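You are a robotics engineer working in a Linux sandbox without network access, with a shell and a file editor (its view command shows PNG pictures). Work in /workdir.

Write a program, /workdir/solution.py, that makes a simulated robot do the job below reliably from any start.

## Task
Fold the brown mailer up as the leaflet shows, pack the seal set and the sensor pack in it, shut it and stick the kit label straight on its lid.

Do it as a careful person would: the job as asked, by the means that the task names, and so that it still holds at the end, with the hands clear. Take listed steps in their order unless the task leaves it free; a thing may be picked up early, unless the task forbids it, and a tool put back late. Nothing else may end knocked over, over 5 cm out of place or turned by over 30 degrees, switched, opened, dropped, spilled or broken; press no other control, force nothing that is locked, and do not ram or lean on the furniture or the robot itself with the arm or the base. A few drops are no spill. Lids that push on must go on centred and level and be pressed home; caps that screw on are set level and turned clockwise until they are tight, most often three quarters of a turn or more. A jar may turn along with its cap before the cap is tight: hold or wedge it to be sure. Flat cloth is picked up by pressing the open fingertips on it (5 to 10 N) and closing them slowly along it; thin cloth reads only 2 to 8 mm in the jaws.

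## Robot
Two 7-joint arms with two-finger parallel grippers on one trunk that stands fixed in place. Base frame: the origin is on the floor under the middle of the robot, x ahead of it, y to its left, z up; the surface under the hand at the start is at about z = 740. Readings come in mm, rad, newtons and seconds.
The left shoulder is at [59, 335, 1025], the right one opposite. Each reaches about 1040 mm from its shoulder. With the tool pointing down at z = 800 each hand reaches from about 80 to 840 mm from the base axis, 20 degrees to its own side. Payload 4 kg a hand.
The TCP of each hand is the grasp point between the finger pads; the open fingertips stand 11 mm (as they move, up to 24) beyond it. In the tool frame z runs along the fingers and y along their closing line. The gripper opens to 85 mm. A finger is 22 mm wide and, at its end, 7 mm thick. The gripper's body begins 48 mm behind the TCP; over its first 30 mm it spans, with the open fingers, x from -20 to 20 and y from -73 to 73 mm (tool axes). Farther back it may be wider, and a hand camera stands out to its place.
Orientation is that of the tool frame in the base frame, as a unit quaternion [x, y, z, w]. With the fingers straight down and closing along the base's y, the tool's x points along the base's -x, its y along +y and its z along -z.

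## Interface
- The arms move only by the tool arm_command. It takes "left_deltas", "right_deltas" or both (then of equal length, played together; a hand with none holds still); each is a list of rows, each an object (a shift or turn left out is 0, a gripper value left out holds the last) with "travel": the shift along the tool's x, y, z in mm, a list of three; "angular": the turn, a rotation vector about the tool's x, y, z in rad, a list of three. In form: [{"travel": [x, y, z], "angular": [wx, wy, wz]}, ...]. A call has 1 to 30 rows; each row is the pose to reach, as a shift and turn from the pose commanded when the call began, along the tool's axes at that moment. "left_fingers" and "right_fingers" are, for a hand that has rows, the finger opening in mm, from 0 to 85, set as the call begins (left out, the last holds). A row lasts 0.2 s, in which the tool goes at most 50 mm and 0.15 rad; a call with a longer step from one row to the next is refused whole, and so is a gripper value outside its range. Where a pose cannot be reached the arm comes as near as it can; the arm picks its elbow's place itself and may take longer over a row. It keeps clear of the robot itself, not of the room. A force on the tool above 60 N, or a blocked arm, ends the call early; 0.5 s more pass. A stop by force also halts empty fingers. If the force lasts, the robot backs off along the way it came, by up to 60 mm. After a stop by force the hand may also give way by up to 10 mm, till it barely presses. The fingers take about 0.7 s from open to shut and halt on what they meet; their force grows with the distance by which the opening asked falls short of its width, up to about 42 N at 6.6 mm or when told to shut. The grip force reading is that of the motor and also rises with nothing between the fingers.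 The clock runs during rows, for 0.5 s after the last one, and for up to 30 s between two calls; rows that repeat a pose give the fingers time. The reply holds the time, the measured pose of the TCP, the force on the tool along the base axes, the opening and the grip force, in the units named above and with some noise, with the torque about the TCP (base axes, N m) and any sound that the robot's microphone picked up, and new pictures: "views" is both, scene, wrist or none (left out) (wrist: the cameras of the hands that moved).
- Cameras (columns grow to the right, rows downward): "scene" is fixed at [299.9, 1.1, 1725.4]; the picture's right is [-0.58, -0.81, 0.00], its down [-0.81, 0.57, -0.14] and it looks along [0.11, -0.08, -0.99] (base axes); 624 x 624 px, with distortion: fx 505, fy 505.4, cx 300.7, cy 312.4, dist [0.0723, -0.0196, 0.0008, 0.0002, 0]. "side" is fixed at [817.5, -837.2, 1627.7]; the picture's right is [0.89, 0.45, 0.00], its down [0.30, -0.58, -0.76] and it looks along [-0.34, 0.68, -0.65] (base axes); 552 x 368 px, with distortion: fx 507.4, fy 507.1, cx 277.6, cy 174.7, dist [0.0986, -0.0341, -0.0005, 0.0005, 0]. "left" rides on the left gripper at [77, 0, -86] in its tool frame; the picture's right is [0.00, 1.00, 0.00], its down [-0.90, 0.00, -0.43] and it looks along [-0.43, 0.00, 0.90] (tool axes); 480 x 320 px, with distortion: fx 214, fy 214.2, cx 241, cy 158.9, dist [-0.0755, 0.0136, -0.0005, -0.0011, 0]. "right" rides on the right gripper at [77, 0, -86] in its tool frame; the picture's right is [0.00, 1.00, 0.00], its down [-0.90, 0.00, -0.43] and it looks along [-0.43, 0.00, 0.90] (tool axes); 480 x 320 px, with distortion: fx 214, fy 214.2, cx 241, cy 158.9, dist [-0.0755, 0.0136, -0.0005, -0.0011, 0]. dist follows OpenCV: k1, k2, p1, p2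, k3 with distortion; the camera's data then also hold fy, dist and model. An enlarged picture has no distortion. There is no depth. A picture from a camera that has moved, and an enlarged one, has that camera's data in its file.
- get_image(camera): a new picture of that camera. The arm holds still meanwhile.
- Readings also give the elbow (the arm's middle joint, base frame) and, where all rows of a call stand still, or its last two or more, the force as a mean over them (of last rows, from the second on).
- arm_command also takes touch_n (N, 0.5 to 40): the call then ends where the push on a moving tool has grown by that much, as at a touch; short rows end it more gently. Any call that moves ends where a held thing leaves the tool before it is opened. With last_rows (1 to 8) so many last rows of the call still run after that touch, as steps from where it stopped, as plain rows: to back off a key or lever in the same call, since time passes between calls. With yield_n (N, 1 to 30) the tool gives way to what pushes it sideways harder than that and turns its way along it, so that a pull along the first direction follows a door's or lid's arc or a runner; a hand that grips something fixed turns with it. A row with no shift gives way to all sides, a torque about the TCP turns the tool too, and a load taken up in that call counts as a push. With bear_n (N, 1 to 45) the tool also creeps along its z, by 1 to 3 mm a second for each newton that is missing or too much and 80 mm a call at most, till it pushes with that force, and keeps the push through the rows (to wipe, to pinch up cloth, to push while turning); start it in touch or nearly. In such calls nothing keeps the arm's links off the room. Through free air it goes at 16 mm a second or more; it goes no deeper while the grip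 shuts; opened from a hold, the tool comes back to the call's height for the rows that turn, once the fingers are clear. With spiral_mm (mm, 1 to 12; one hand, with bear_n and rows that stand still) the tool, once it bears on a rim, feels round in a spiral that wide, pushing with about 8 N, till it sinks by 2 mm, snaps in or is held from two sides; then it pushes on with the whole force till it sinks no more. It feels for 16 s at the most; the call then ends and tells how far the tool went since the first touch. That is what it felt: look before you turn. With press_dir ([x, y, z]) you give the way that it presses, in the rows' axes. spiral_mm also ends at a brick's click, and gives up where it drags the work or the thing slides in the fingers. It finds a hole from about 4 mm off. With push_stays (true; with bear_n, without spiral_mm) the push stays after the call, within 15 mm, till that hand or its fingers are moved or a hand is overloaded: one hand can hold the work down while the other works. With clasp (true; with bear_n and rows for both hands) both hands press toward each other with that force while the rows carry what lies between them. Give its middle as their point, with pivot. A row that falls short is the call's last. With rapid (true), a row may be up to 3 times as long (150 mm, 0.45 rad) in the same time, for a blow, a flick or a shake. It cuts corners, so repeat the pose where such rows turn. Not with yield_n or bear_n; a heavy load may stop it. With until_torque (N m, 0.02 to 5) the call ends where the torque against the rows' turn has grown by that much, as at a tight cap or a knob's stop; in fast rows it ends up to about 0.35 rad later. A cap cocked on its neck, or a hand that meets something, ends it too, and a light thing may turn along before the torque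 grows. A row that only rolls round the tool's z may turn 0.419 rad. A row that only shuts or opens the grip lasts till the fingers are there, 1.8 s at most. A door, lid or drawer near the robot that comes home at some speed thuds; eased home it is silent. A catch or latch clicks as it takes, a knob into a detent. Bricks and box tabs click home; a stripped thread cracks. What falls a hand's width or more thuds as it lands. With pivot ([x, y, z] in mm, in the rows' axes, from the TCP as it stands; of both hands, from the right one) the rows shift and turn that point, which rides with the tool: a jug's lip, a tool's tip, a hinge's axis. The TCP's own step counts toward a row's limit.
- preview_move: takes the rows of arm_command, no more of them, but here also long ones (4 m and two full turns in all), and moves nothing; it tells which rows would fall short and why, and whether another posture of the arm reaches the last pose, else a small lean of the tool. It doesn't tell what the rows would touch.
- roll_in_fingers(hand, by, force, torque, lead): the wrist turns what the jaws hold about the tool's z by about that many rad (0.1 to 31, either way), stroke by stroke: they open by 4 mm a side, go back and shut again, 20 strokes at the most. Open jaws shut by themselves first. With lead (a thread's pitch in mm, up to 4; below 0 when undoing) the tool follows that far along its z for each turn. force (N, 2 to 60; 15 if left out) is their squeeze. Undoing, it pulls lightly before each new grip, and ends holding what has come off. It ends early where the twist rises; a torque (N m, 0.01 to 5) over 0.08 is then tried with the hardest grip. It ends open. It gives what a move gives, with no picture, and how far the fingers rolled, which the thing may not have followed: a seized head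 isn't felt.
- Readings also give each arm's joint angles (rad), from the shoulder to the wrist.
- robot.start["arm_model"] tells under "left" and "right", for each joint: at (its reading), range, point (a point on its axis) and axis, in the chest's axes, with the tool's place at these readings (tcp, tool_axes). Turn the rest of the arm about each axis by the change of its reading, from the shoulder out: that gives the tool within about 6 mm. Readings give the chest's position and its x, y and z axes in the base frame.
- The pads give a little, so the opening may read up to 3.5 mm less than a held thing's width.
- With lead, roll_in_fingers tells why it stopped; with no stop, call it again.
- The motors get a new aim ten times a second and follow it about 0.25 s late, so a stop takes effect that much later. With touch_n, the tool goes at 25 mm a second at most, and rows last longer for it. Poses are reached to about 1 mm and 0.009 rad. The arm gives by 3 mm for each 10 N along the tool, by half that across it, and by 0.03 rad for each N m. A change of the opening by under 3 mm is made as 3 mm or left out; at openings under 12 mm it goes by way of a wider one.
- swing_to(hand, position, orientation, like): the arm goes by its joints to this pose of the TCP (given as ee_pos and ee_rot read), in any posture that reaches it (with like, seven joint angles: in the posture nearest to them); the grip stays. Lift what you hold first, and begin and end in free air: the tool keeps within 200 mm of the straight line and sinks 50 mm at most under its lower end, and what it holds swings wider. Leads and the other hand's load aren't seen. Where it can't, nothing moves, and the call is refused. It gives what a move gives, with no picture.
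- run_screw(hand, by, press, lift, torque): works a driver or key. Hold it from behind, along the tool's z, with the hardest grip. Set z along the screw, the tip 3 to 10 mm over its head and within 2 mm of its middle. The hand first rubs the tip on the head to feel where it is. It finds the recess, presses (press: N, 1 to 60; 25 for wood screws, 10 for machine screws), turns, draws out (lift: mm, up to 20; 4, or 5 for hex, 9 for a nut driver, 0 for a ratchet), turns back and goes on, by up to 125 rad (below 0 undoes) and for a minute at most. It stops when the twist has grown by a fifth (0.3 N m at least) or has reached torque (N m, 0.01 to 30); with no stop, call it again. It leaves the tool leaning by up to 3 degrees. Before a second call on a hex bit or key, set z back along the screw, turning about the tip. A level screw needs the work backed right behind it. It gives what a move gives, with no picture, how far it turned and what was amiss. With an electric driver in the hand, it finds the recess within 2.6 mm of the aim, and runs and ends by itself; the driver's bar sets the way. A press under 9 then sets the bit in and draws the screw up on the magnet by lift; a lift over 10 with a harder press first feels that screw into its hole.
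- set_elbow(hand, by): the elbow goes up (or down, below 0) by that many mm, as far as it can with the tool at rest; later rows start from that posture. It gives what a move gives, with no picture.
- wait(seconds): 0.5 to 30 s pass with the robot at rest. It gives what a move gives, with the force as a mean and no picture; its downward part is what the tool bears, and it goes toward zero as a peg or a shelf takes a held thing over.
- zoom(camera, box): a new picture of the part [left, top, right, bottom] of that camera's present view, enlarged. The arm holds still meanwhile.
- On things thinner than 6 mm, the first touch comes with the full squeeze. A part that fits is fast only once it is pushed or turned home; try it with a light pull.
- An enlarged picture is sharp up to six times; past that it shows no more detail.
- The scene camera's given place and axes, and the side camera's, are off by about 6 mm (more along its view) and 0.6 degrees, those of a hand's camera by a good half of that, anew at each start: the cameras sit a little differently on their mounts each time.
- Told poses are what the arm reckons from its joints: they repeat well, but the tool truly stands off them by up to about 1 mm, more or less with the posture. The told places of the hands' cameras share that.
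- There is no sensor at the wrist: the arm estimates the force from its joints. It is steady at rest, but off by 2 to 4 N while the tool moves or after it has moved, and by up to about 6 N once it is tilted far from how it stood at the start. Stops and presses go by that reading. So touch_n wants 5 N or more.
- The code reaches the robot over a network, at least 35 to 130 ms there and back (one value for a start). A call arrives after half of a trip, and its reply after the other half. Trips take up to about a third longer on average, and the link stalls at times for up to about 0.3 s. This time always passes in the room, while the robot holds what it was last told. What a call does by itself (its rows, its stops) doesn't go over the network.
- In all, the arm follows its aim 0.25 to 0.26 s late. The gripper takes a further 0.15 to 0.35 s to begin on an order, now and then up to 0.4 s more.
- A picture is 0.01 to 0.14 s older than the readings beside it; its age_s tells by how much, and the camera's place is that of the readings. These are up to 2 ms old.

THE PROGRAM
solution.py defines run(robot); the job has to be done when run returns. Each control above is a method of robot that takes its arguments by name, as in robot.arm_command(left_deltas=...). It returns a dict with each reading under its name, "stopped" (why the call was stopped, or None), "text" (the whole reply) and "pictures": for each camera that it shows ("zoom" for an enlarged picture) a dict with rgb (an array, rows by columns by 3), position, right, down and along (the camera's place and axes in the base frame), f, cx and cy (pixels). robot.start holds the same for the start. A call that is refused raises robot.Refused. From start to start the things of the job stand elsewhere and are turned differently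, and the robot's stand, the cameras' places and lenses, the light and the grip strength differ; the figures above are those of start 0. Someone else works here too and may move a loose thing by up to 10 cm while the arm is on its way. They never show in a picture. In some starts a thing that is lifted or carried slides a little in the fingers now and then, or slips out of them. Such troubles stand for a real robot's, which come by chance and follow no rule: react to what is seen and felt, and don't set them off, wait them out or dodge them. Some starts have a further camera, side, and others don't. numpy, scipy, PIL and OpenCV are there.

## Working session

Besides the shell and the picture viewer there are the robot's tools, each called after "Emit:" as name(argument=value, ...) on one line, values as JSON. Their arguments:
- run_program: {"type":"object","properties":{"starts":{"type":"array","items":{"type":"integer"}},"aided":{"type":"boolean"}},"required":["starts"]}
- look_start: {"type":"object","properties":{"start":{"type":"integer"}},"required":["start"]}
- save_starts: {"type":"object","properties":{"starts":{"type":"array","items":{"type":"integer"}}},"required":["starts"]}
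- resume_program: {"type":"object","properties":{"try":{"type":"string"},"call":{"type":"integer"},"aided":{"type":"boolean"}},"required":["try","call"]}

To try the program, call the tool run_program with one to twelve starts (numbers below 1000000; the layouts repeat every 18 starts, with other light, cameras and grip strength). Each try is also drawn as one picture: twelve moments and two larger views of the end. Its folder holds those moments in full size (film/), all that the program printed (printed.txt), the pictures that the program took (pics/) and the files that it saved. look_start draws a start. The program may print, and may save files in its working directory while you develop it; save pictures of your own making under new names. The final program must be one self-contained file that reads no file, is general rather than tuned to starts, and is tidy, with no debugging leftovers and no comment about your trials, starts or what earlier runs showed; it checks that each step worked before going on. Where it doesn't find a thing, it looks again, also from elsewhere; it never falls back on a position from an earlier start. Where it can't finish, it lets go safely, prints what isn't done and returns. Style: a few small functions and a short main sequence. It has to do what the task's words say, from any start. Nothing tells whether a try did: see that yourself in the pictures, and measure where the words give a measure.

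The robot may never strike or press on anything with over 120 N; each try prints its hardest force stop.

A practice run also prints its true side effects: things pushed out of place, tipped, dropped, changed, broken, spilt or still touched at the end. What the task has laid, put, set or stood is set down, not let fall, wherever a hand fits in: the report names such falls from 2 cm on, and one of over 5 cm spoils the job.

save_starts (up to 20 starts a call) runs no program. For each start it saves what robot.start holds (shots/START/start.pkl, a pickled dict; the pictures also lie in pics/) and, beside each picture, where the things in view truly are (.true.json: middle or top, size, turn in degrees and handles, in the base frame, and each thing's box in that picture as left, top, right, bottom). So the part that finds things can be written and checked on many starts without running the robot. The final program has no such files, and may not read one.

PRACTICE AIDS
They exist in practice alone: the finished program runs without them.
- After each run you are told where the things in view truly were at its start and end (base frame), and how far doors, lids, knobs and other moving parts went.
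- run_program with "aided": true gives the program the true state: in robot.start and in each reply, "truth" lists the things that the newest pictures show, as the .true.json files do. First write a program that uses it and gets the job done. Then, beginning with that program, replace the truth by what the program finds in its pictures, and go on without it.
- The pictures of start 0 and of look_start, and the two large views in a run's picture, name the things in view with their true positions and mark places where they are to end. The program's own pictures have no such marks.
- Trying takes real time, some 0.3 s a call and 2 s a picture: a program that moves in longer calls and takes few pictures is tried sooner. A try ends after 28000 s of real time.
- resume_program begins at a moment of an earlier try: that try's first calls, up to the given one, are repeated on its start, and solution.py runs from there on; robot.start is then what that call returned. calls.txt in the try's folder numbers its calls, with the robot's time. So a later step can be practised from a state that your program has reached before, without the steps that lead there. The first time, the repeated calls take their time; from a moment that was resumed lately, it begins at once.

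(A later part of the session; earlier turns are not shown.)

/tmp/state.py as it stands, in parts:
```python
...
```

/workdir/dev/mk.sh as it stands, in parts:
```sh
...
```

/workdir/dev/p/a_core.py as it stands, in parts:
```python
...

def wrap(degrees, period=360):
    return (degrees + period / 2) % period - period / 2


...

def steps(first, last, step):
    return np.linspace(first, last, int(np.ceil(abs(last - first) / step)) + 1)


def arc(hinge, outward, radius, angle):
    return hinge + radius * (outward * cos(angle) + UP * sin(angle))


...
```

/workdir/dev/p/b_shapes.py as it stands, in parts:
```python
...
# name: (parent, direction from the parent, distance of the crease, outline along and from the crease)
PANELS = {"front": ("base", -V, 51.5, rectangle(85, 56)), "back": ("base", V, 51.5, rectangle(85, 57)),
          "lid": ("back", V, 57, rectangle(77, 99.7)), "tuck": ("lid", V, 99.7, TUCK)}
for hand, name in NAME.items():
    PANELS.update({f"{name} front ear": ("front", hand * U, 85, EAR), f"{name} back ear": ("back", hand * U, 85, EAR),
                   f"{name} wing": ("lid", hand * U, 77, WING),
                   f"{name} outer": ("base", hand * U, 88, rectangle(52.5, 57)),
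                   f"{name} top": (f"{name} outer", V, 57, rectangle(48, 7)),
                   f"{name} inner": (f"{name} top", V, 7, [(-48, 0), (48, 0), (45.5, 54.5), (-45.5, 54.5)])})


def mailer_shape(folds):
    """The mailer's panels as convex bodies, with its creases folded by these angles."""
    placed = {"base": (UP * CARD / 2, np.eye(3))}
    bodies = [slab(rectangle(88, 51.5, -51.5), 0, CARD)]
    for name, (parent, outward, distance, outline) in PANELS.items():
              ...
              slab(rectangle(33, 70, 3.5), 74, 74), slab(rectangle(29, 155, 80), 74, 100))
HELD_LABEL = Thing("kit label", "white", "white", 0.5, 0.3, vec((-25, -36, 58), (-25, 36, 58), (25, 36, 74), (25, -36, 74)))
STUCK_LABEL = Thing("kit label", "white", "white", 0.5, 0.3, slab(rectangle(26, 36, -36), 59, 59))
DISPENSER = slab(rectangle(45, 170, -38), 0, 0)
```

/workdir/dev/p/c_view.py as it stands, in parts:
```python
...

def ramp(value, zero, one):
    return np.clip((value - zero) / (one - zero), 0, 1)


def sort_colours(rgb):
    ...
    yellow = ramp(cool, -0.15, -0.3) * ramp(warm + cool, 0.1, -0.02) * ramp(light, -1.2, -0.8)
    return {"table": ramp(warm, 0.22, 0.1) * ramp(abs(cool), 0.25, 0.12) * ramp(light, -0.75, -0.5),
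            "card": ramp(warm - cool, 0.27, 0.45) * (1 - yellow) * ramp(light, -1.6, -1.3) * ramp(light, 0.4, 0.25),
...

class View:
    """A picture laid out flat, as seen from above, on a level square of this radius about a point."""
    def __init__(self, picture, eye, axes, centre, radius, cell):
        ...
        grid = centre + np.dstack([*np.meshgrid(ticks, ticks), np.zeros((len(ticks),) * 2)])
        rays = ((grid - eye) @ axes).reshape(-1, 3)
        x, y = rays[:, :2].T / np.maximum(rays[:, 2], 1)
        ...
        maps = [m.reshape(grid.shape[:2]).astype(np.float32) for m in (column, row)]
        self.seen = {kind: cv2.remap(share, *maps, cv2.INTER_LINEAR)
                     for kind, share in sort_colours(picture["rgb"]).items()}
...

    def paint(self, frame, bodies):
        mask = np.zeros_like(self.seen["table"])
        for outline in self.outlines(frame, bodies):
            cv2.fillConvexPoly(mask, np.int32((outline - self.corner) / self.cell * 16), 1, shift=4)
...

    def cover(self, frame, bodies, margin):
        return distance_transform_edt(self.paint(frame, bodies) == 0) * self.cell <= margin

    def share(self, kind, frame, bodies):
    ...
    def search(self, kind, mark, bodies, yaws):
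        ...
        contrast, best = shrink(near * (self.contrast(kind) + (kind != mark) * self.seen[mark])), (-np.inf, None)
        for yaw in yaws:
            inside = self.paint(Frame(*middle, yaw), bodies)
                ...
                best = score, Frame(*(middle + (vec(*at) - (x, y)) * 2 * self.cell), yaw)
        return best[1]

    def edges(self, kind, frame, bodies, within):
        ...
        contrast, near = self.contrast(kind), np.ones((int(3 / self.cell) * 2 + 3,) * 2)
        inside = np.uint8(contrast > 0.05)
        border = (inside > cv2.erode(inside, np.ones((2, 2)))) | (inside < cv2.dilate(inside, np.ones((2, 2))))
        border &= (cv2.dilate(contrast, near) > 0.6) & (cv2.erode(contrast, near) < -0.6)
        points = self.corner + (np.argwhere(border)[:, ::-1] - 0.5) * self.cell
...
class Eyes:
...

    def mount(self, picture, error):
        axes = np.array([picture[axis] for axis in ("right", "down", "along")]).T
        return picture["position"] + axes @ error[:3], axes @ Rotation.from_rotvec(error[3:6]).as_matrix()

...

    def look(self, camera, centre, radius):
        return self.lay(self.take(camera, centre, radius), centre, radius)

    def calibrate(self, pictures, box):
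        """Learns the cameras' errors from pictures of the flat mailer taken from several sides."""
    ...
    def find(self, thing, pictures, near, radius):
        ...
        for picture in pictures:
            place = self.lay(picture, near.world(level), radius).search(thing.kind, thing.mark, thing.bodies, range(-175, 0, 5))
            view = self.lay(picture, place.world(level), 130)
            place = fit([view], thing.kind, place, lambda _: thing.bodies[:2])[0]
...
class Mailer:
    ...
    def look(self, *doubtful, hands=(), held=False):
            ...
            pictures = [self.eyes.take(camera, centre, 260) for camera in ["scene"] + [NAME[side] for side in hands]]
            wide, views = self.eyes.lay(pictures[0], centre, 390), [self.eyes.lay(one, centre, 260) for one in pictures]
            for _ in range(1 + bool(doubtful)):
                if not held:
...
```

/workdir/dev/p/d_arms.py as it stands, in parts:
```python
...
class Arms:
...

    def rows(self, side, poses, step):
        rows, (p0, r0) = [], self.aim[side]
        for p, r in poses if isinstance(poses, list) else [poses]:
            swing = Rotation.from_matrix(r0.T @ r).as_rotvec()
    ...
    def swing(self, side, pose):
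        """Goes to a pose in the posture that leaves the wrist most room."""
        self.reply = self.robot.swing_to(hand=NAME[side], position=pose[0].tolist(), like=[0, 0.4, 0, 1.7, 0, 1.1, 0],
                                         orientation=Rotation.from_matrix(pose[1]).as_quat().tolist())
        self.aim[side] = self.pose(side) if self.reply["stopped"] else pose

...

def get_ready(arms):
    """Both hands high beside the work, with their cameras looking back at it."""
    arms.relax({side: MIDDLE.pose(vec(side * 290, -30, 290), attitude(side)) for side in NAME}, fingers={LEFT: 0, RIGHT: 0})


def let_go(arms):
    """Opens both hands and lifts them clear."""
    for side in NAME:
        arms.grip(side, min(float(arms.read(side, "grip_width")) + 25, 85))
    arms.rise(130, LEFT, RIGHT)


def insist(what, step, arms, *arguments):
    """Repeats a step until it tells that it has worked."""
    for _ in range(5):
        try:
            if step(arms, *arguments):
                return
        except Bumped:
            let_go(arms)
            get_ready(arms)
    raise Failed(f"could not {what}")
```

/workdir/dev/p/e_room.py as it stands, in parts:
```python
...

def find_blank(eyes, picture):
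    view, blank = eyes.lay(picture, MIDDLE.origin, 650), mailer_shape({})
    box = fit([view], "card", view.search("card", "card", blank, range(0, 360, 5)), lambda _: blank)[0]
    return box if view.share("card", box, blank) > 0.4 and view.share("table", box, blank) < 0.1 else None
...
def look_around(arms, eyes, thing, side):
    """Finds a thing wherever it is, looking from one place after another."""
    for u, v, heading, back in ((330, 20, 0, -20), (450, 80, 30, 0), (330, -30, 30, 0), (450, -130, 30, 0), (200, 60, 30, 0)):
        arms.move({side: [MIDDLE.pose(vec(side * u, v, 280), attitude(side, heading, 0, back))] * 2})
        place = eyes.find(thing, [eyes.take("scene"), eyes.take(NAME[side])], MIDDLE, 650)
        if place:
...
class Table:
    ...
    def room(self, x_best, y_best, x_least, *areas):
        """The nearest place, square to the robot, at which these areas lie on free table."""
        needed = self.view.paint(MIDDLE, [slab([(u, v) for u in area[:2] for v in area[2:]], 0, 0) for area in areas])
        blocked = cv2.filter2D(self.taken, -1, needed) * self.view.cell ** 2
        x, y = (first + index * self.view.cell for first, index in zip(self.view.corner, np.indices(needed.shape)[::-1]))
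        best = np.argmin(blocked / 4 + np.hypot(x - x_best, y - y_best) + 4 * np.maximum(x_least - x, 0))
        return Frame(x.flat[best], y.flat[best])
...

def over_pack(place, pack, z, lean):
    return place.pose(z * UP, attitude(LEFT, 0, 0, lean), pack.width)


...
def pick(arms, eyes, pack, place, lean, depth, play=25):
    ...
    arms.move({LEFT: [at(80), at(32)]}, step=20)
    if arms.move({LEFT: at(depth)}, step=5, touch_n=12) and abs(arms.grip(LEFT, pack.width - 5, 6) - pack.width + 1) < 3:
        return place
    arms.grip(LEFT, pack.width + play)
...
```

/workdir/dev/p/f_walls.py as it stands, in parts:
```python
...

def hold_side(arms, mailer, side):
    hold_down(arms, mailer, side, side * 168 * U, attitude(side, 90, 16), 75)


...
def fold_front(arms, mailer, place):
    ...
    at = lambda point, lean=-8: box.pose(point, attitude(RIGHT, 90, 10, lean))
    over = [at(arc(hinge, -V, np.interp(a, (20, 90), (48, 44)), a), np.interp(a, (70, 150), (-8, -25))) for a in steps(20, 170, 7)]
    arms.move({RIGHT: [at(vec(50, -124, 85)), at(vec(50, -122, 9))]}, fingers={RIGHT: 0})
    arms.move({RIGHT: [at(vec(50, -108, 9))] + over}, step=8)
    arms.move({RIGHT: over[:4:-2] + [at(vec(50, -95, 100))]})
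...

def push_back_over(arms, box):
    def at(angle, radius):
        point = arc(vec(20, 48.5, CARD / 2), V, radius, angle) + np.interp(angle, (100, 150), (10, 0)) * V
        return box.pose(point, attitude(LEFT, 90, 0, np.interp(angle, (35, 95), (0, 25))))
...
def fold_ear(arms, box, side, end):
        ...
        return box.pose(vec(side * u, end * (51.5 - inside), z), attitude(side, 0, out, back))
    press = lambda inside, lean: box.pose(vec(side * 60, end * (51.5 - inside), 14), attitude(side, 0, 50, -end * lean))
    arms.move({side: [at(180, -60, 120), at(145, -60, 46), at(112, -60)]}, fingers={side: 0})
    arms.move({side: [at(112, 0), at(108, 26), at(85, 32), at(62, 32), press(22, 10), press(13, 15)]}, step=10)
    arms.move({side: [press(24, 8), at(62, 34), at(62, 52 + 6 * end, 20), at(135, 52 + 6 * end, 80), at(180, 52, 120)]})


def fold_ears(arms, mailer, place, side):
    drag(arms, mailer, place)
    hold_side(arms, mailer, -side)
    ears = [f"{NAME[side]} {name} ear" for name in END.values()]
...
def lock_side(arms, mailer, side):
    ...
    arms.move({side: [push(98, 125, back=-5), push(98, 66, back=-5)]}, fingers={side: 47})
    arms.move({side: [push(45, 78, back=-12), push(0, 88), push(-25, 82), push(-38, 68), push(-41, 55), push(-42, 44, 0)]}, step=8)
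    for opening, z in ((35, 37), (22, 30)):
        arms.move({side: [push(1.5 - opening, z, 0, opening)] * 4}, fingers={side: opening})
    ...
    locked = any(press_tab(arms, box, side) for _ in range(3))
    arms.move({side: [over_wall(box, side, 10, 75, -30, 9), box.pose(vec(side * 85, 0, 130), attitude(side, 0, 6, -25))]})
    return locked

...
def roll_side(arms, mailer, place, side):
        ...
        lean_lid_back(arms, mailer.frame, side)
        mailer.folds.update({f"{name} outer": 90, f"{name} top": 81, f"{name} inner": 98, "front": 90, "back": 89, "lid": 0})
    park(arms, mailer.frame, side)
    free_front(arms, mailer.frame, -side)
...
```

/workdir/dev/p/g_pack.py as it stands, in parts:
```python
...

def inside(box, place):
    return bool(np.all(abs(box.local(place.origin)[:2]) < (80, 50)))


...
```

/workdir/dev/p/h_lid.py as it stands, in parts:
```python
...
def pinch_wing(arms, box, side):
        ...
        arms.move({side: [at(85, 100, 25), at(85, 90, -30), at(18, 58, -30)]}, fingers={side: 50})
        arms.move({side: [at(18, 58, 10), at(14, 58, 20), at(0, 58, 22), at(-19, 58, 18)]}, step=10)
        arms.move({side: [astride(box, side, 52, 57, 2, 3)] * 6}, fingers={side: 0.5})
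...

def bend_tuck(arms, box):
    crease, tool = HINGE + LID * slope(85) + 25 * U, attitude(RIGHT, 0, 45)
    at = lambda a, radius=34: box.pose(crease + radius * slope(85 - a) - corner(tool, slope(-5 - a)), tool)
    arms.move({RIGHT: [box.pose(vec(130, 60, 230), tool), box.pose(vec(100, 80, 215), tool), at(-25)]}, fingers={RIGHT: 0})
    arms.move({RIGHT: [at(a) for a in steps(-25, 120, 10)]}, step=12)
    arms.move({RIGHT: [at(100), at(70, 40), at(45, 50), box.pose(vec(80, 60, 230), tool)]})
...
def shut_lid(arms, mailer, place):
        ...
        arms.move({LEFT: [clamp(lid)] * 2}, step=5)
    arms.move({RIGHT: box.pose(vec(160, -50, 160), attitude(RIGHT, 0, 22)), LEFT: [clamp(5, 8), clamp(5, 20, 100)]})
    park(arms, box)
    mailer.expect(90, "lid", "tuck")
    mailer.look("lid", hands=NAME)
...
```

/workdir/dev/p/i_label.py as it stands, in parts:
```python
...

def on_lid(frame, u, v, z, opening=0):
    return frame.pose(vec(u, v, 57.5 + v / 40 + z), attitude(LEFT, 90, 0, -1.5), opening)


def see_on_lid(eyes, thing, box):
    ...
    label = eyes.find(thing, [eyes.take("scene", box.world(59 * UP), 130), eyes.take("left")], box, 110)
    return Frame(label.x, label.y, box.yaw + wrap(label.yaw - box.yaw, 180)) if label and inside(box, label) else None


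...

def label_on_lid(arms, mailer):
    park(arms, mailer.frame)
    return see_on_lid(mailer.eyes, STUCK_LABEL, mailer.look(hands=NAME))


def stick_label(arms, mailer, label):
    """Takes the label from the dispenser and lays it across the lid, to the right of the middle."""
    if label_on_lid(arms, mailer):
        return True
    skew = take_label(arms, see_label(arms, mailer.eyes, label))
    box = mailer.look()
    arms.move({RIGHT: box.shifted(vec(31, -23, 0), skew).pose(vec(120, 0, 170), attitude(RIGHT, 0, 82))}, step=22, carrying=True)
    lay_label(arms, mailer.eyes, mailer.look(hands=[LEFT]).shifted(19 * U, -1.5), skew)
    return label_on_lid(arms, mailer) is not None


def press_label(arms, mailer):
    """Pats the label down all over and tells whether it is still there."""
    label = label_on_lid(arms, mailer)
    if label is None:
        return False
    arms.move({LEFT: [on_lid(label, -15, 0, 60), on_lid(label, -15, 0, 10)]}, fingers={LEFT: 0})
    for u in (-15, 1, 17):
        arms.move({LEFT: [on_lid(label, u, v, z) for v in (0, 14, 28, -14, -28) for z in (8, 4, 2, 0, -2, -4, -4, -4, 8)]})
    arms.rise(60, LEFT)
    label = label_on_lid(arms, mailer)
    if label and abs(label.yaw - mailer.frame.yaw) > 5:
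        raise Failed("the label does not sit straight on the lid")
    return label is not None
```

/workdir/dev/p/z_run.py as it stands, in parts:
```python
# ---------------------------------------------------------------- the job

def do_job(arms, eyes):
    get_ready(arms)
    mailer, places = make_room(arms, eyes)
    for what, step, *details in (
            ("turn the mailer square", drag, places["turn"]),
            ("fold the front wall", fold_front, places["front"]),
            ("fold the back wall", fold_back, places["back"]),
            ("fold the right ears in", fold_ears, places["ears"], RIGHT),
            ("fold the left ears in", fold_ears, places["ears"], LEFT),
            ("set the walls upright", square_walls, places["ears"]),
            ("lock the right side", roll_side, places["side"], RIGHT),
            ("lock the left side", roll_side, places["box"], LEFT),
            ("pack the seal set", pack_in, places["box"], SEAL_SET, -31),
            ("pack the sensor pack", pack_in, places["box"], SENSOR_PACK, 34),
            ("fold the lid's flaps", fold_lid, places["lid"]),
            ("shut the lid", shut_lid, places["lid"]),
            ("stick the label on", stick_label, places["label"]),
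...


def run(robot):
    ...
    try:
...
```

Emit:
resume_program(try="073_start31", call=351, aided=true)

```text
start 31: the program ran to its end; ended at 712 s after 36 calls; force stops 0; side effects: none; picture: runs/074_start31/film.png
truly, at the start (base frame, mm): brown mailer middle [456.0, 98.0, 741.0], turned -106.0 degrees; seal set middle [349.0, 331.0, 748.0], turned -130.0 degrees; brown mailer inside top [460.0, 96.0, 743.0], turned -106.0 degrees; sensor pack middle [536.0, 360.0, 748.0], turned 51.0 degrees; kit label middle [416.0, -305.0, 815.0], turned -76.0 degrees; brown mailer left inner wall middle [505.0, 271.0, 741.0], turned to -0.0 degrees (shut 90.0, open 0.0); brown mailer left wall top middle [497.0, 241.0, 741.0], turned to -0.0 degrees (shut 90.0, open 0.0); brown mailer left front ear middle [410.0, 222.0, 741.0], turned to -0.0 degrees (shut 90.0, open 0.0); brown mailer left outer wall middle [488.0, 210.0, 741.0], turned to -0.0 degrees (shut 90.0, open 0.0); brown mailer right wall top middle [416.0, -46.0, 741.0], turned to -0.0 degrees (shut 90.0, open 0.0); brown mailer right inner wall middle [407.0, -76.0, 741.0], turned to -0.0 degrees (shut 90.0, open 0.0); brown mailer right outer wall middle [424.0, -15.0, 741.0], turned to -0.0 degrees (shut 90.0, open 0.0); brown mailer right back ear middle [502.0, -27.0, 741.0], turned to 0.0 degrees (shut 90.0, open 0.0); brown mailer left back ear middle [561.0, 179.0, 741.0], turned to 0.0 degrees (shut 90.0, open 0.0); brown mailer right lid wing middle [582.0, -40.0, 741.0], turned to 0.0 degrees (shut 90.0, open 0.0); brown mailer right front ear middle [351.0, 16.0, 741.0], turned to -0.0 degrees (shut 90.0, open 0.0)
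truly, at the end (base frame, mm): brown mailer middle [422.0, 94.0, 741.0], turned -89.0 degrees; seal set middle [425.0, 129.0, 751.0], turned 178.0 degrees; brown mailer inside top [426.0, 94.0, 743.0], turned -89.0 degrees; sensor pack middle [427.0, 63.0, 751.0], turned 1.0 degrees; kit label middle [416.0, -305.0, 815.0], turned -76.0 degrees; brown mailer right lid wing middle [452.0, 23.0, 848.0], turned to 103.4 degrees (shut 90.0, open 0.0); label dispenser middle [499.0, -284.0, 797.0], turned -76.0 degrees; brown mailer left lid wing middle [448.0, 167.0, 848.0], turned to 103.4 degrees (shut 90.0, open 0.0); brown mailer right wall top middle [424.0, 9.0, 799.0], turned to 78.7 degrees (shut 90.0, open 0.0); brown mailer left wall top middle [420.0, 179.0, 799.0], turned to 80.9 degrees (shut 90.0, open 0.0); brown mailer right outer wall middle [424.0, 6.0, 770.0], turned to 89.6 degrees (shut 90.0, open 0.0); brown mailer right inner wall middle [424.0, 13.0, 772.0], turned to 100.4 degrees (shut 90.0, open 0.0); brown mailer right back ear middle [453.0, 10.0, 768.0], turned to 89.5 degrees (shut 90.0, open 0.0); brown mailer right front ear middle [395.0, 8.0, 769.0], turned to 89.5 degrees (shut 90.0, open 0.0); brown mailer tuck flap middle [446.0, 95.0, 911.0], turned to 56.0 degrees (shut 90.0, open 0.0); brown mailer left outer wall middle [420.0, 183.0, 770.0], turned to 89.6 degrees (shut 90.0, open 0.0)
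truly, parts that move: brown mailer left inner wall turns from 90 (shut) to 0 (open) degrees: -0 at the start, -0 to 99.6 on the way, 98.2 at the end; brown mailer left wall top turns from 90 (shut) to 0 (open) degrees: -0 at the start, -0.4 to 98.7 on the way, 80.9 at the end; brown mailer left front ear turns from 90 (shut) to 0 (open) degrees: -0 at the start, -59.3 to 163 on the way, 89.4 at the end; brown mailer left outer wall turns from 90 (shut) to 0 (open) degrees: -0 at the start, -3.6 to 89.8 on the way, 89.6 at the end; brown mailer right wall top turns from 90 (shut) to 0 (open) degrees: -0 at the start, -2.4 to 81.1 on the way, 78.7 at the end; brown mailer right inner wall turns from 90 (shut) to 0 (open) degrees: -0 at the start, -0 to 132.1 on the way, 100.4 at the end; brown mailer right outer wall turns from 90 (shut) to 0 (open) degrees: -0 at the start, -1.3 to 90.5 on the way, 89.6 at the end; brown mailer right back ear turns from 90 (shut) to 0 (open) degrees: 0 at the start, -40.3 to 172 on the way, 89.5 at the end
 #4 t648 grip_lid:1051 (457,1,-90) err[-1.   0.8  0.1] lid~-4 | B=89 lfe=89 lbe=89 lO=90 lT=81 lI=98
 #33 t710 fold_lid:1080 (422,95,-89) err[-0.7  0.4 -0.1] tuck~60 | tuck=56 rfe=90 rbe=90 lO=90 lT=81 rO=90 rT=79 rI=100 lW=103 rW=103
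True
     (422,94,-89) tuck=56 rfe=90 rbe=90 lO=90 lT=81 rO=90 rT=79 rI=100 lW=103 rW=103

9 pinch_wing:1031 l [479. 162. 892.] F[-1. -6.  0.] w3 | r [535. -13. 872.] F[3. 2. 1.] w50 |
10 pinch_wing:1032 l [480. 167. 892.] F[-1.  0.  1.] w3 | r [486.  22. 867.] F[ 2. -2.  1.] w54 |
11 pinch_wing:1033 l [479. 165. 892.] F[-1. -2.  1.] w3 | r [480.  26. 869.] F[3. 1. 3.] w7 |
13 pinch_wing:1031 l [535. 212. 872.] F[-0. -4. -3.] w50 | r [479.  27. 869.] F[4. 4. 4.] w7 |
14 pinch_wing:1032 l [487. 181. 867.] F[-1.  3. -8.] w56 | r [481.  22. 870.] F[ 3. -6.  9.] w7 |
15 pinch_wing:1033 l [480. 177. 867.] F[-1.  1. -3.] w39 | r [481.  23. 870.] F[ 4. -5.  9.] w7 |
18 pinch_wing:1031 l [535. 213. 872.] F[ 0. -5. -4.] w50 | r [479.  28. 869.] F[4. 2. 5.] w7 |
19 pinch_wing:1032 l [486. 176. 868.] F[-2. -2. -3.] w50 | r [478.  27. 869.] F[4. 1. 6.] w7 |
20 pinch_wing:1033 l [480. 172. 869.] F[-1. -4. -1.] w8 | r [478.  27. 868.] F[4. 2. 6.] w7 |
```

```bash
cd /workdir/dev; sed -i 's/at(14, 58, 20), at(0, 58, 22), at(-19, 58, 18)\]/at(14, 58, 22), at(0, 58, 28), at(-18, 58, 26), at(-30, 58, 20)]/' p/h_lid.py; cat > t2.py <<'P'
def run(robot):
    arms, eyes, mailer = resume(robot, STATE)
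    print(fold_lid(arms, mailer, Frame(435, 100))); peek(eyes)
P
./st.sh 073_start31 351 t2.py
```

```text
(no output)
```

Emit:
resume_program(try="073_start31", call=351, aided=true)

```text
start 31: the program ran to its end; ended at 701 s after 31 calls; force stops 0; side effects: none; picture: runs/075_start31/film.png
truly, at the start (base frame, mm): brown mailer middle [456.0, 98.0, 741.0], turned -106.0 degrees; seal set middle [349.0, 331.0, 748.0], turned -130.0 degrees; brown mailer inside top [460.0, 96.0, 743.0], turned -106.0 degrees; sensor pack middle [536.0, 360.0, 748.0], turned 51.0 degrees; kit label middle [416.0, -305.0, 815.0], turned -76.0 degrees; brown mailer left inner wall middle [505.0, 271.0, 741.0], turned to -0.0 degrees (shut 90.0, open 0.0); brown mailer left wall top middle [497.0, 241.0, 741.0], turned to -0.0 degrees (shut 90.0, open 0.0); brown mailer left front ear middle [410.0, 222.0, 741.0], turned to -0.0 degrees (shut 90.0, open 0.0); brown mailer left outer wall middle [488.0, 210.0, 741.0], turned to -0.0 degrees (shut 90.0, open 0.0); brown mailer right wall top middle [416.0, -46.0, 741.0], turned to -0.0 degrees (shut 90.0, open 0.0); brown mailer right inner wall middle [407.0, -76.0, 741.0], turned to -0.0 degrees (shut 90.0, open 0.0); brown mailer right outer wall middle [424.0, -15.0, 741.0], turned to -0.0 degrees (shut 90.0, open 0.0); brown mailer right back ear middle [502.0, -27.0, 741.0], turned to 0.0 degrees (shut 90.0, open 0.0); brown mailer left back ear middle [561.0, 179.0, 741.0], turned to 0.0 degrees (shut 90.0, open 0.0); brown mailer right lid wing middle [582.0, -40.0, 741.0], turned to 0.0 degrees (shut 90.0, open 0.0); brown mailer right front ear middle [351.0, 16.0, 741.0], turned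 to -0.0 degrees (shut 90.0, open 0.0)
truly, at the end (base frame, mm): brown mailer middle [430.0, 92.0, 741.0], turned -88.0 degrees; seal set middle [432.0, 128.0, 751.0], turned 180.0 degrees; brown mailer inside top [434.0, 92.0, 743.0], turned -88.0 degrees; sensor pack middle [432.0, 61.0, 751.0], turned 3.0 degrees; kit label middle [416.0, -305.0, 815.0], turned -76.0 degrees; brown mailer right lid wing middle [460.0, 21.0, 847.0], turned to 102.8 degrees (shut 90.0, open 0.0); label dispenser middle [499.0, -284.0, 797.0], turned -76.0 degrees; brown mailer left lid wing middle [454.0, 165.0, 847.0], turned to 103.4 degrees (shut 90.0, open 0.0); brown mailer right wall top middle [433.0, 7.0, 799.0], turned to 78.6 degrees (shut 90.0, open 0.0); brown mailer left wall top middle [427.0, 177.0, 799.0], turned to 81.0 degrees (shut 90.0, open 0.0); brown mailer right outer wall middle [434.0, 4.0, 770.0], turned to 89.6 degrees (shut 90.0, open 0.0); brown mailer right inner wall middle [433.0, 11.0, 772.0], turned to 100.5 degrees (shut 90.0, open 0.0); brown mailer tuck flap middle [452.0, 93.0, 910.0], turned to 56.1 degrees (shut 90.0, open 0.0); brown mailer left outer wall middle [426.0, 181.0, 770.0], turned to 89.6 degrees (shut 90.0, open 0.0); brown mailer left inner wall middle [427.0, 174.0, 772.0], turned to 98.2 degrees (shut 90.0, open 0.0); brown mailer left front ear middle [397.0, 176.0, 769.0], turned to 89.4 degrees (shut 90.0, open 0.0)
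truly, parts that move: brown mailer left inner wall turns from 90 (shut) to 0 (open) degrees: -0 at the start, -0 to 98.3 on the way, 98.2 at the end; brown mailer left wall top turns from 90 (shut) to 0 (open) degrees: -0 at the start, -0 to 81 on the way, 81 at the end; brown mailer left front ear turns from 90 (shut) to 0 (open) degrees: -0 at the start, -0 to 89.4 on the way, 89.4 at the end; brown mailer left outer wall turns from 90 (shut) to 0 (open) degrees: -0 at the start, -0 to 89.6 on the way, 89.6 at the end; brown mailer right wall top turns from 90 (shut) to 0 (open) degrees: -0 at the start, -0 to 78.9 on the way, 78.6 at the end; brown mailer right inner wall turns from 90 (shut) to 0 (open) degrees: -0 at the start, -0 to 100.5 on the way, 100.5 at the end; brown mailer right outer wall turns from 90 (shut) to 0 (open) degrees: -0 at the start, -0 to 89.6 on the way, 89.6 at the end; brown mailer right back ear turns from 90 (shut) to 0 (open) degrees: 0 at the start, 0 to 89.5 on the way, 89.5 at the end
```

```bash
cd /workdir/runs/075*; cat log.txt; grep pinch joints.txt | sed -E 's/( -?[0-9]\.[0-9]{2}){7}//g'
```

```text
 #4 t648 grip_lid:1051 (457,0,-90) err[-0.9  0.7  0.1] lid~-3 | B=89 lfe=89 lO=90 lT=81 lI=98 rT=79
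 #28 t700 fold_lid:1080 (430,93,-88) err[-0.7  0.1 -0.3] tuck~59 | lid=3 tuck=56 lfe=89 rfe=90 rbe=90 lO=90 lT=81 lI=98 rO=90 rT=79 rI=100 lW=103 rW=103
True
     (430,92,-88) lid=3 tuck=56 lfe=89 rfe=90 rbe=90 lO=90 lT=81 lI=98 rO=90 rT=79 rI=100 lW=103 rW=103
9 pinch_wing:1031 l [478. 163. 892.] F[-0. -5.  0.] w3 | r [535. -13. 872.] F[3. 2. 1.] w50 |
10 pinch_wing:1032 l [479. 165. 892.] F[-1. -2.  1.] w3 | r [484.  34. 868.] F[ 2. -0.  1.] w52 |
11 pinch_wing:1033 l [479. 163. 892.] F[-1. -4.  0.] w3 | r [479.  28. 869.] F[4. 3. 2.] w7 |
13 pinch_wing:1031 l [535. 212. 872.] F[-1. -4. -3.] w50 | r [479.  28. 869.] F[4. 4. 4.] w7 |
14 pinch_wing:1032 l [485. 165. 868.] F[-2. -2. -4.] w53 | r [481.  26. 868.] F[5. 0. 5.] w7 |
15 pinch_wing:1033 l [480. 173. 869.] F[-1. -2. -2.] w7 | r [478.  27. 868.] F[4. 1. 4.] w7 |
```

```bash
cd /workdir/dev; python3 - <<'P'
exec(open('off.py').read())
P=pics('073_start34'); a=P[16]['rgb']; 
import glob
print(sorted(glob.glob('/workdir/runs/00[2-5]*/pics/*zoom*.png'))[:6])
z=[c for c in P if P[c]['camera']=='scene'][-1]; l=[c for c in P if P[c]['camera']=='left'][-1]
e=eyes_of('073_start34',z); f=e[1]
v=e[0].lay(P[z],f.world(59*UP),120); end=upright(flat_rgb(P[z],v))
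lf=cv2.imread(sorted(glob.glob('/workdir/runs/00[2-5]*/pics/*zoom*.png'))[0]); lf=cv2.resize(lf,None,fx=640/lf.shape[0],fy=640/lf.shape[0])
cv2.imwrite('/workdir/tmp/a.png',np.hstack([lf,cv2.resize(end,(640,640))]))
P
```

```text
['/workdir/runs/002_start7/pics/001_zoom.png', '/workdir/runs/002_start7/pics/002_zoom.png', '/workdir/runs/002_start7/pics/003_zoom.png', '/workdir/runs/002_start7/pics/004_zoom.png', '/workdir/runs/002_start7/pics/005_zoom.png', '/workdir/runs/002_start7/pics/006_zoom.png']
```

View /workdir/tmp/a.png

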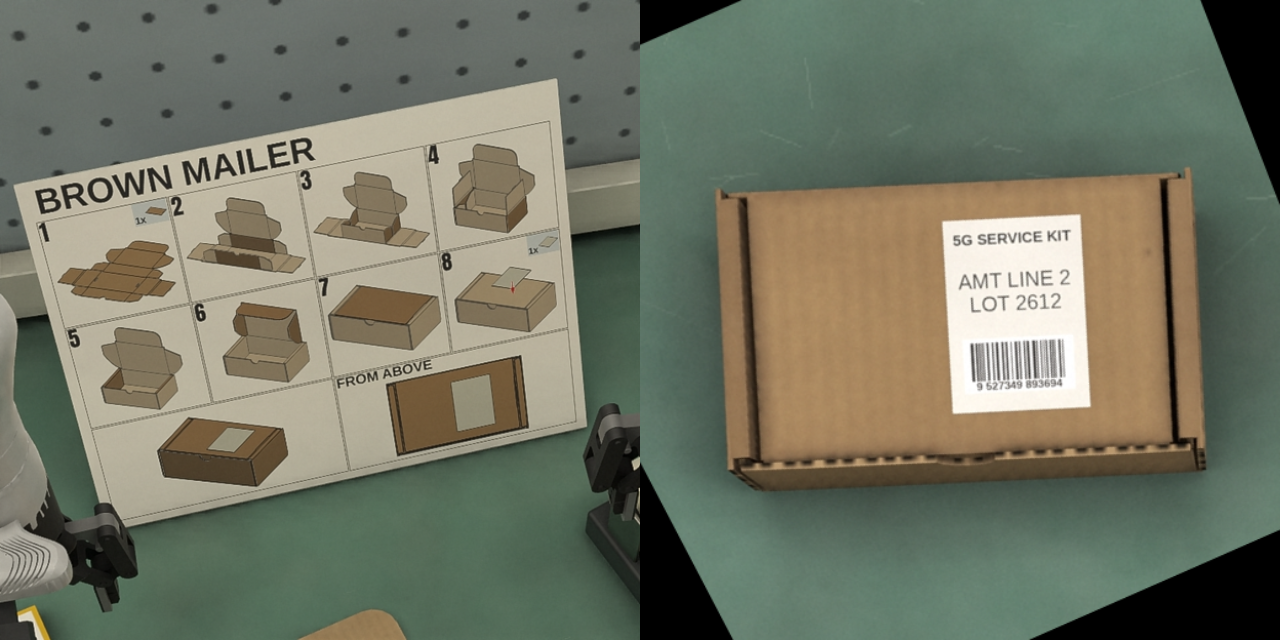

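```bash
cd /workdir/dev; cp -r p p_before_tidy; python3 - <<'P'
exec(open('ed.py').read())
# ---- core
sub('p/a_core.py','''def wrap(degrees, period=360):
''','''def wrap(degrees, period=360):
    """The same angle, within half a period of zero."""
''')
sub('p/a_core.py','''def steps(first, last, step):
''','''def steps(first, last, step):
    """Even steps, none longer than step, with both ends."""
''')
sub('p/a_core.py','''def arc(hinge, outward, radius, angle):
''','''def arc(hinge, outward, radius, angle):
    """A point that has swung up about a level hinge."""
''')
# ---- shapes
cut('p/b_shapes.py','PANELS = {','def mailer_shape','''PANELS = {"front": ("base", -V, 51.5, rectangle(85, 56)),
          "back": ("base", V, 51.5, rectangle(85, 57)),
          "lid": ("back", V, 57, rectangle(77, 99.7)),
          "tuck": ("lid", V, 99.7, TUCK)}
for way, word in NAME.items():
    PANELS.update({f"{word} front ear": ("front", way * U, 85, EAR),
                   f"{word} back ear": ("back", way * U, 85, EAR),
                   f"{word} wing": ("lid", way * U, 77, WING),
                   f"{word} outer": ("base", way * U, 88, rectangle(52.5, 57)),
                   f"{word} top": (f"{word} outer", V, 57, rectangle(48, 7)),
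                   f"{word} inner": (f"{word} top", V, 7, [(-48, 0), (48, 0), (45.5, 54.5), (-45.5, 54.5)])})


''')
sub('p/b_shapes.py','''HELD_LABEL = Thing("kit label", "white", "white", 0.5, 0.3, vec((-25, -36, 58), (-25, 36, 58), (25, 36, 74), (25, -36, 74)))
''','''HELD_LABEL = Thing("kit label", "white", "white", 0.5, 0.3,
                   vec((-25, -36, 58), (-25, 36, 58), (25, 36, 74), (25, -36, 74)))
''')
sub('p/b_shapes.py','DISPENSER = slab(rectangle(45, 170, -38), 0, 0)\n','DISPENSER = slab(rectangle(45, 170, -38), 0, 0)\n\n\n')
# ---- seeing
f='p/c_view.py'
sub(f,'''def ramp(value, zero, one):
''','''def ramp(value, zero, one):
    """A soft threshold."""
''')
cut(f,'    return {"table": ramp','class View','''    brown = ramp(warm - cool, 0.27, 0.45) * (1 - yellow)
    return {"table": ramp(warm, 0.22, 0.1) * ramp(abs(cool), 0.25, 0.12) * ramp(light, -0.75, -0.5),
            "card": brown * ramp(light, -1.6, -1.3) * ramp(light, 0.4, 0.25),
            "white": ramp(warm, 0.08, 0.16) * ramp(warm - cool, 0.45, 0.3) * ramp(light, 0.1, 0.35),
            "pack": np.max([blue, yellow, pale * ramp(warm, 0.08, 0.16)], 0), "blue": blue, "yellow": yellow}


def project(picture, rays):
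    """The column and row at which each ray, in the camera's axes, shows in a picture."""
    x, y = np.moveaxis(rays[..., :2] / np.maximum(rays[..., 2:], 1), -1, 0)
    k1, k2, p1, p2, k3 = picture.get("dist", np.zeros(5))
    r2 = np.minimum(x * x + y * y, 3)
    bend = 1 + r2 * (k1 + r2 * (k2 + r2 * k3))
    column = picture["cx"] + picture["f"] * (x * bend + 2 * p1 * x * y + p2 * (r2 + 2 * x * x))
    row = picture["cy"] + picture.get("fy", picture["f"]) * (y * bend + 2 * p2 * x * y + p1 * (r2 + 2 * y * y))
    return np.float32(column), np.float32(row)


''')
cut(f,'        rays = ((grid - eye) @ axes)','        self.seen = {kind','''        maps = project(picture, (grid - eye) @ axes)
''')
sub(f,'''    def paint(self, frame, bodies):
''','''    def paint(self, frame, bodies):
        """A mask of where a thing shows."""
''')
sub(f,'''    def cover(self, frame, bodies, margin):
''','''    def cover(self, frame, bodies, margin):
        """A mask of where a thing shows, with a margin round it."""
''')
cut(f,'        for yaw in yaws:','        return best[1]','''        disc = cv2.getStructuringElement(cv2.MORPH_ELLIPSE, (int(10 / self.cell) * 2 + 1,) * 2)
        for yaw in yaws:
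            mask = self.paint(Frame(*middle, yaw), bodies)
            pattern = shrink(2 * mask - cv2.dilate(mask, disc))
            x, y, width, height = cv2.boundingRect(np.uint8(pattern != 0))
            scores = cv2.matchTemplate(contrast, pattern[y:y + height, x:x + width], cv2.TM_CCORR)
            _, score, _, at = cv2.minMaxLoc(scores)
            if score > best[0]:
                best = score, Frame(*(middle + (vec(*at) - (x, y)) * 2 * self.cell), yaw)
''')
sub(f,'''        inside = np.uint8(contrast > 0.05)
        border = (inside > cv2.erode(inside, np.ones((2, 2)))) | (inside < cv2.dilate(inside, np.ones((2, 2))))
''','''        mask = np.uint8(contrast > 0.05)
        border = (mask > cv2.erode(mask, np.ones((2, 2)))) | (mask < cv2.dilate(mask, np.ones((2, 2))))
''')
sub(f,'''    def mount(self, picture, error):
''','''    def mount(self, picture, error):
        """The camera's true place and axes."""
''')
sub(f,'''    def look(self, camera, centre, radius):
        return self.lay(self.take(camera, centre, radius), centre, radius)

''','')
sub(f,'''            place = self.lay(picture, near.world(level), radius).search(thing.kind, thing.mark, thing.bodies, range(-175, 0, 5))
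''','''            wide = self.lay(picture, near.world(level), radius)
            place = wide.search(thing.kind, thing.mark, thing.bodies, range(-175, 0, 5))
''')
sub(f,'''            wide, views = self.eyes.lay(pictures[0], centre, 390), [self.eyes.lay(one, centre, 260) for one in pictures]
''','''            wide = self.eyes.lay(pictures[0], centre, 390)
            views = [self.eyes.lay(picture, centre, 260) for picture in pictures]
''')
# ---- arms
f='p/d_arms.py'
sub(f,'''    def rows(self, side, poses, step):
''','''    def rows(self, side, poses, step):
        """The way through the poses, cut into rows."""
''')
sub(f,'''        self.reply = self.robot.swing_to(hand=NAME[side], position=pose[0].tolist(), like=[0, 0.4, 0, 1.7, 0, 1.1, 0],
                                         orientation=Rotation.from_matrix(pose[1]).as_quat().tolist())
''','''        position, orientation = pose[0].tolist(), Rotation.from_matrix(pose[1]).as_quat().tolist()
        self.reply = self.robot.swing_to(hand=NAME[side], position=position, orientation=orientation,
                                         like=[0, 0.4, 0, 1.7, 0, 1.1, 0])
''')
cut(f,'def get_ready',None,'''def get_ready(arms):
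    """Both hands high beside the work, with their cameras looking back at it."""
    poses = {side: MIDDLE.pose(vec(side * 290, -30, 290), attitude(side)) for side in NAME}
    arms.relax(poses, fingers={LEFT: 0, RIGHT: 0})


def let_go(arms):
    """Sets down a pack that is held, opens both hands and lifts them clear."""
    for side in NAME:
        width, (position, axes) = float(arms.read(side, "grip_width")), arms.aim[side]
        with suppress(Bumped):
            if width > 30 and arms.read(side, "grip_force") > 15:
                arms.move({side: (position - (arms.tip(side)[2] - TABLE) * UP, axes)}, step=5, touch_n=10)
            arms.grip(side, min(width + 25, 85))
    with suppress(Bumped):
        arms.rise(130, LEFT, RIGHT)


def insist(what, step, arms, *arguments):
    """Repeats a step until it tells that it has worked."""
    for _ in range(5):
        try:
            if step(arms, *arguments):
                return
        except (Bumped, arms.robot.Refused):
            let_go(arms)
            get_ready(arms)
    raise Failed(f"could not {what}")


''')
# ---- room
f='p/e_room.py'
sub(f,'''def find_blank(eyes, picture):
''','''def find_blank(eyes, picture):
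    """The frame of the flat mailer, or None."""
''')
sub(f,'''    for u, v, heading, back in ((330, 20, 0, -20), (450, 80, 30, 0), (330, -30, 30, 0), (450, -130, 30, 0), (200, 60, 30, 0)):
''','''    for u, v, heading, back in ((330, 20, 0, -20), (450, 80, 30, 0), (330, -30, 30, 0), (450, -130, 30, 0),
                                (200, 60, 30, 0)):
''')
cut(f,'        needed = self.view.paint','        best = np.argmin','''        bodies = [slab([(u, v) for u in area[:2] for v in area[2:]], 0, 0) for area in areas]
        blocked = cv2.filter2D(self.taken, -1, self.view.paint(MIDDLE, bodies)) * self.view.cell ** 2
        x, y = self.view.corner[:, None, None] + np.indices(blocked.shape)[::-1] * self.view.cell
''')
sub(f,'''def over_pack(place, pack, z, lean):
''','''def over_pack(place, pack, z, lean):
    """The left hand with its jaws across a pack and its fingertips at a height."""
''')
sub(f,'''    if arms.move({LEFT: at(depth)}, step=5, touch_n=12) and abs(arms.grip(LEFT, pack.width - 5, 6) - pack.width + 1) < 3:
''','''    astride_it = arms.move({LEFT: at(depth)}, step=5, touch_n=12)
    if astride_it and abs(arms.grip(LEFT, pack.width - 5, 6) - pack.width + 1) < 3:
''')
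s=open(f).read(); open(f,'w').write(s.rstrip('\n')+'\n\n\n')
# ---- walls
f='p/f_walls.py'
sub(f,'''def hold_side(arms, mailer, side):
''','''def hold_side(arms, mailer, side):
    """Pins the mailer by one of its flat sides."""
''')
sub(f,'''    over = [at(arc(hinge, -V, np.interp(a, (20, 90), (48, 44)), a), np.interp(a, (70, 150), (-8, -25))) for a in steps(20, 170, 7)]
''','''    over = [at(arc(hinge, -V, np.interp(a, (20, 90), (48, 44)), a), np.interp(a, (70, 150), (-8, -25)))
            for a in steps(20, 170, 7)]
''')
sub(f,'''def push_back_over(arms, box):
''','''def push_back_over(arms, box):
    """Gets behind the lifted lid and pushes it over, working down to the back wall."""
''')
sub(f,'''    press = lambda inside, lean: box.pose(vec(side * 60, end * (51.5 - inside), 14), attitude(side, 0, 50, -end * lean))
''','''
    def press(inside, lean):
        return box.pose(vec(side * 60, end * (51.5 - inside), 14), attitude(side, 0, 50, -end * lean))
    middle = 52 + 6 * end
''')
sub(f,'at(62, 52 + 6 * end, 20), at(135, 52 + 6 * end, 80)','at(62, middle, 20), at(135, middle, 80)')
sub(f,'''def fold_ears(arms, mailer, place, side):
''','''def fold_ears(arms, mailer, place, side):
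    """Folds both ears of one side in, while the other hand pins the other side."""
''')
sub(f,'''    arms.move({side: [push(45, 78, back=-12), push(0, 88), push(-25, 82), push(-38, 68), push(-41, 55), push(-42, 44, 0)]}, step=8)
''','''    over = [push(45, 78, back=-12), push(0, 88), push(-25, 82), push(-38, 68), push(-41, 55), push(-42, 44, 0)]
    arms.move({side: over}, step=8)
''')
sub(f,'''    arms.move({side: [over_wall(box, side, 10, 75, -30, 9), box.pose(vec(side * 85, 0, 130), attitude(side, 0, 6, -25))]})
''','''    clear = box.pose(vec(side * 85, 0, 130), attitude(side, 0, 6, -25))
    arms.move({side: [over_wall(box, side, 10, 75, -30, 9), clear]})
''')
sub(f,'''        mailer.folds.update({f"{name} outer": 90, f"{name} top": 81, f"{name} inner": 98, "front": 90, "back": 89, "lid": 0})
''','''        mailer.folds.update({f"{name} outer": 90, f"{name} top": 81, f"{name} inner": 98}, front=90, back=89, lid=0)
''')
s=open(f).read(); open(f,'w').write(s.rstrip('\n')+'\n\n\n')
f='p/g_pack.py'
sub(f,'''def inside(box, place):
''','''def inside(box, place):
    """Whether a place is within the mailer's walls, as seen from above."""
''')
s=open(f).read(); open(f,'w').write(s.rstrip('\n')+'\n\n\n')
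f='p/h_lid.py'
sub(f,'''def bend_tuck(arms, box):
''','''def bend_tuck(arms, box):
    """Pushes the tuck forward over the top of the raised lid."""
''')
sub(f,'''    arms.move({RIGHT: [box.pose(vec(130, 60, 230), tool), box.pose(vec(100, 80, 215), tool), at(-25)]}, fingers={RIGHT: 0})
''','''    way_in = [box.pose(vec(130, 60, 230), tool), box.pose(vec(100, 80, 215), tool), at(-25)]
    arms.move({RIGHT: way_in}, fingers={RIGHT: 0})
''')
sub(f,'''    arms.move({RIGHT: box.pose(vec(160, -50, 160), attitude(RIGHT, 0, 22)), LEFT: [clamp(5, 8), clamp(5, 20, 100)]})
''','''    arms.move({RIGHT: box.pose(vec(160, -50, 160), attitude(RIGHT, 0, 22)),
               LEFT: [clamp(5, 8), clamp(5, 20, 100)]})
''')
s=open(f).read(); open(f,'w').write(s.rstrip('\n')+'\n\n\n')
f='p/i_label.py'
sub(f,'''def on_lid(frame, u, v, z, opening=0):
''','''def on_lid(frame, u, v, z, opening=0):
    """The left hand with its fingertips flat to the shut lid, so far above it."""
''')
sub(f,'''    return Frame(label.x, label.y, box.yaw + wrap(label.yaw - box.yaw, 180)) if label and inside(box, label) else None
''','''    if label is None or not inside(box, label):
        return None
    return Frame(label.x, label.y, box.yaw + wrap(label.yaw - box.yaw, 180))
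''')
cut(f,'def label_on_lid',None,'''def label_on_lid(arms, mailer):
    """Takes the hands away and returns the frame of the label on the lid, or None."""
    park(arms, mailer.frame)
    return see_on_lid(mailer.eyes, STUCK_LABEL, mailer.look(hands=NAME))


def bring_label(arms, mailer, dispenser):
    """Takes the label from the dispenser and lays it across the lid, to the right of the middle.
    It is aimed a little clockwise, since it turns back as the finger slides out."""
    skew = take_label(arms, see_label(arms, mailer.eyes, dispenser))
    near = mailer.look().shifted(vec(31, -23, 0), skew).pose(vec(120, 0, 170), attitude(RIGHT, 0, 82))
    arms.move({RIGHT: near}, step=22, carrying=True)
    lay_label(arms, mailer.eyes, mailer.look(hands=[LEFT]).shifted(19 * U, -1.5), skew)
    return label_on_lid(arms, mailer)


def stick_label(arms, mailer, dispenser):
    """Lays the label on the lid, pats it down all over and checks that it sits straight."""
    label = label_on_lid(arms, mailer) or bring_label(arms, mailer, dispenser)
    if label is None:
        return False
    arms.move({LEFT: [on_lid(label, -15, 0, 60), on_lid(label, -15, 0, 10)]}, fingers={LEFT: 0})
    pat = (8, 4, 2, 0, -2, -4, -4, -4, 8)
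    for u in (-15, 1, 17):
        arms.move({LEFT: [on_lid(label, u, v, z) for v in (0, 14, 28, -14, -28) for z in pat]})
    arms.rise(60, LEFT)
    label = label_on_lid(arms, mailer)
    if label and abs(label.yaw - mailer.frame.yaw) > 5:
        raise Failed("the label is on the lid but not straight")
    return label is not None


''')
open('p/z_run.py','w').write('''# ---------------------------------------------------------------- the job

# What is done, by which step, at which of the planned places, and with what.
JOB = (("turn the mailer square", drag, "turn"),
       ("fold the front wall", fold_front, "front"),
       ("fold the back wall", fold_back, "back"),
       ("fold the right ears in", fold_ears, "ears", RIGHT),
       ("fold the left ears in", fold_ears, "ears", LEFT),
       ("set the walls upright", square_walls, "ears"),
       ("lock the right side", roll_side, "side", RIGHT),
       ("lock the left side", roll_side, "box", LEFT),
       ("pack the seal set", pack_in, "box", SEAL_SET, -31),
       ("pack the sensor pack", pack_in, "box", SENSOR_PACK, 34),
       ("fold the lid's flaps", fold_lid, "lid"),
       ("shut the lid", shut_lid, "lid"),
       ("stick the label on", stick_label, "label"))


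def run(robot):
    arms, undone = Arms(robot), [what for what, *_ in JOB]
    try:
        get_ready(arms)
        mailer, places = make_room(arms, Eyes(robot))
        for what, step, place, *details in JOB:
            insist(what, step, arms, mailer, places[place], *details)
            undone.remove(what)
    except (Failed, robot.Refused) as trouble:
        print(f"Stopped: {trouble}. Not done: {', '.join(undone)}.")
        let_go(arms)
''')
P
sed -i '1s/^/\n\n/' spy.py; ./mk.sh p/*.py; awk 'length>120{print FILENAME": "FNR": "length}' /workdir/solution.py; python3 -m pyflakes /workdir/solution.py 2>&1 | head; wc -l /workdir/solution.py; python3 fstat.py | tail -n +2; python3 fsum.py; grep -h grip_force ../runs/073_start31/*.txt | head -2
```

```text
python3.13: No module named pyflakes
1279 /workdir/solution.py
seal set 324 accepted 221 good 219 median err 2.0 0.5 p95 3.9 1.8 bad [(11, 'scene', 21, 1, 0.86), (31, 'right', 10, 89, 0.5)]
sensor pack 324 accepted 229 good 227 median err 2.1 0.5 p95 4.1 2.4 bad [(7, 'scene', 23, 1, 0.89), (16, 'right', 39, 65, 0.56)]
kit label 324 accepted 119 good 118 median err 1.9 0.5 p95 3.3 1.2 bad [(34, 'right', 217, 14, 0.36)]
```

```bash
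cd /workdir/dev; sed -i "s/ w{r\[n+'_grip_width'\]:.0f} |/ w{r[n+'_grip_width']:.0f} g{r[n+'_grip_force']:.0f} |/" spy.py; ./mk.sh p/*.py spy.py t1.py
```

```text
(no output)
```

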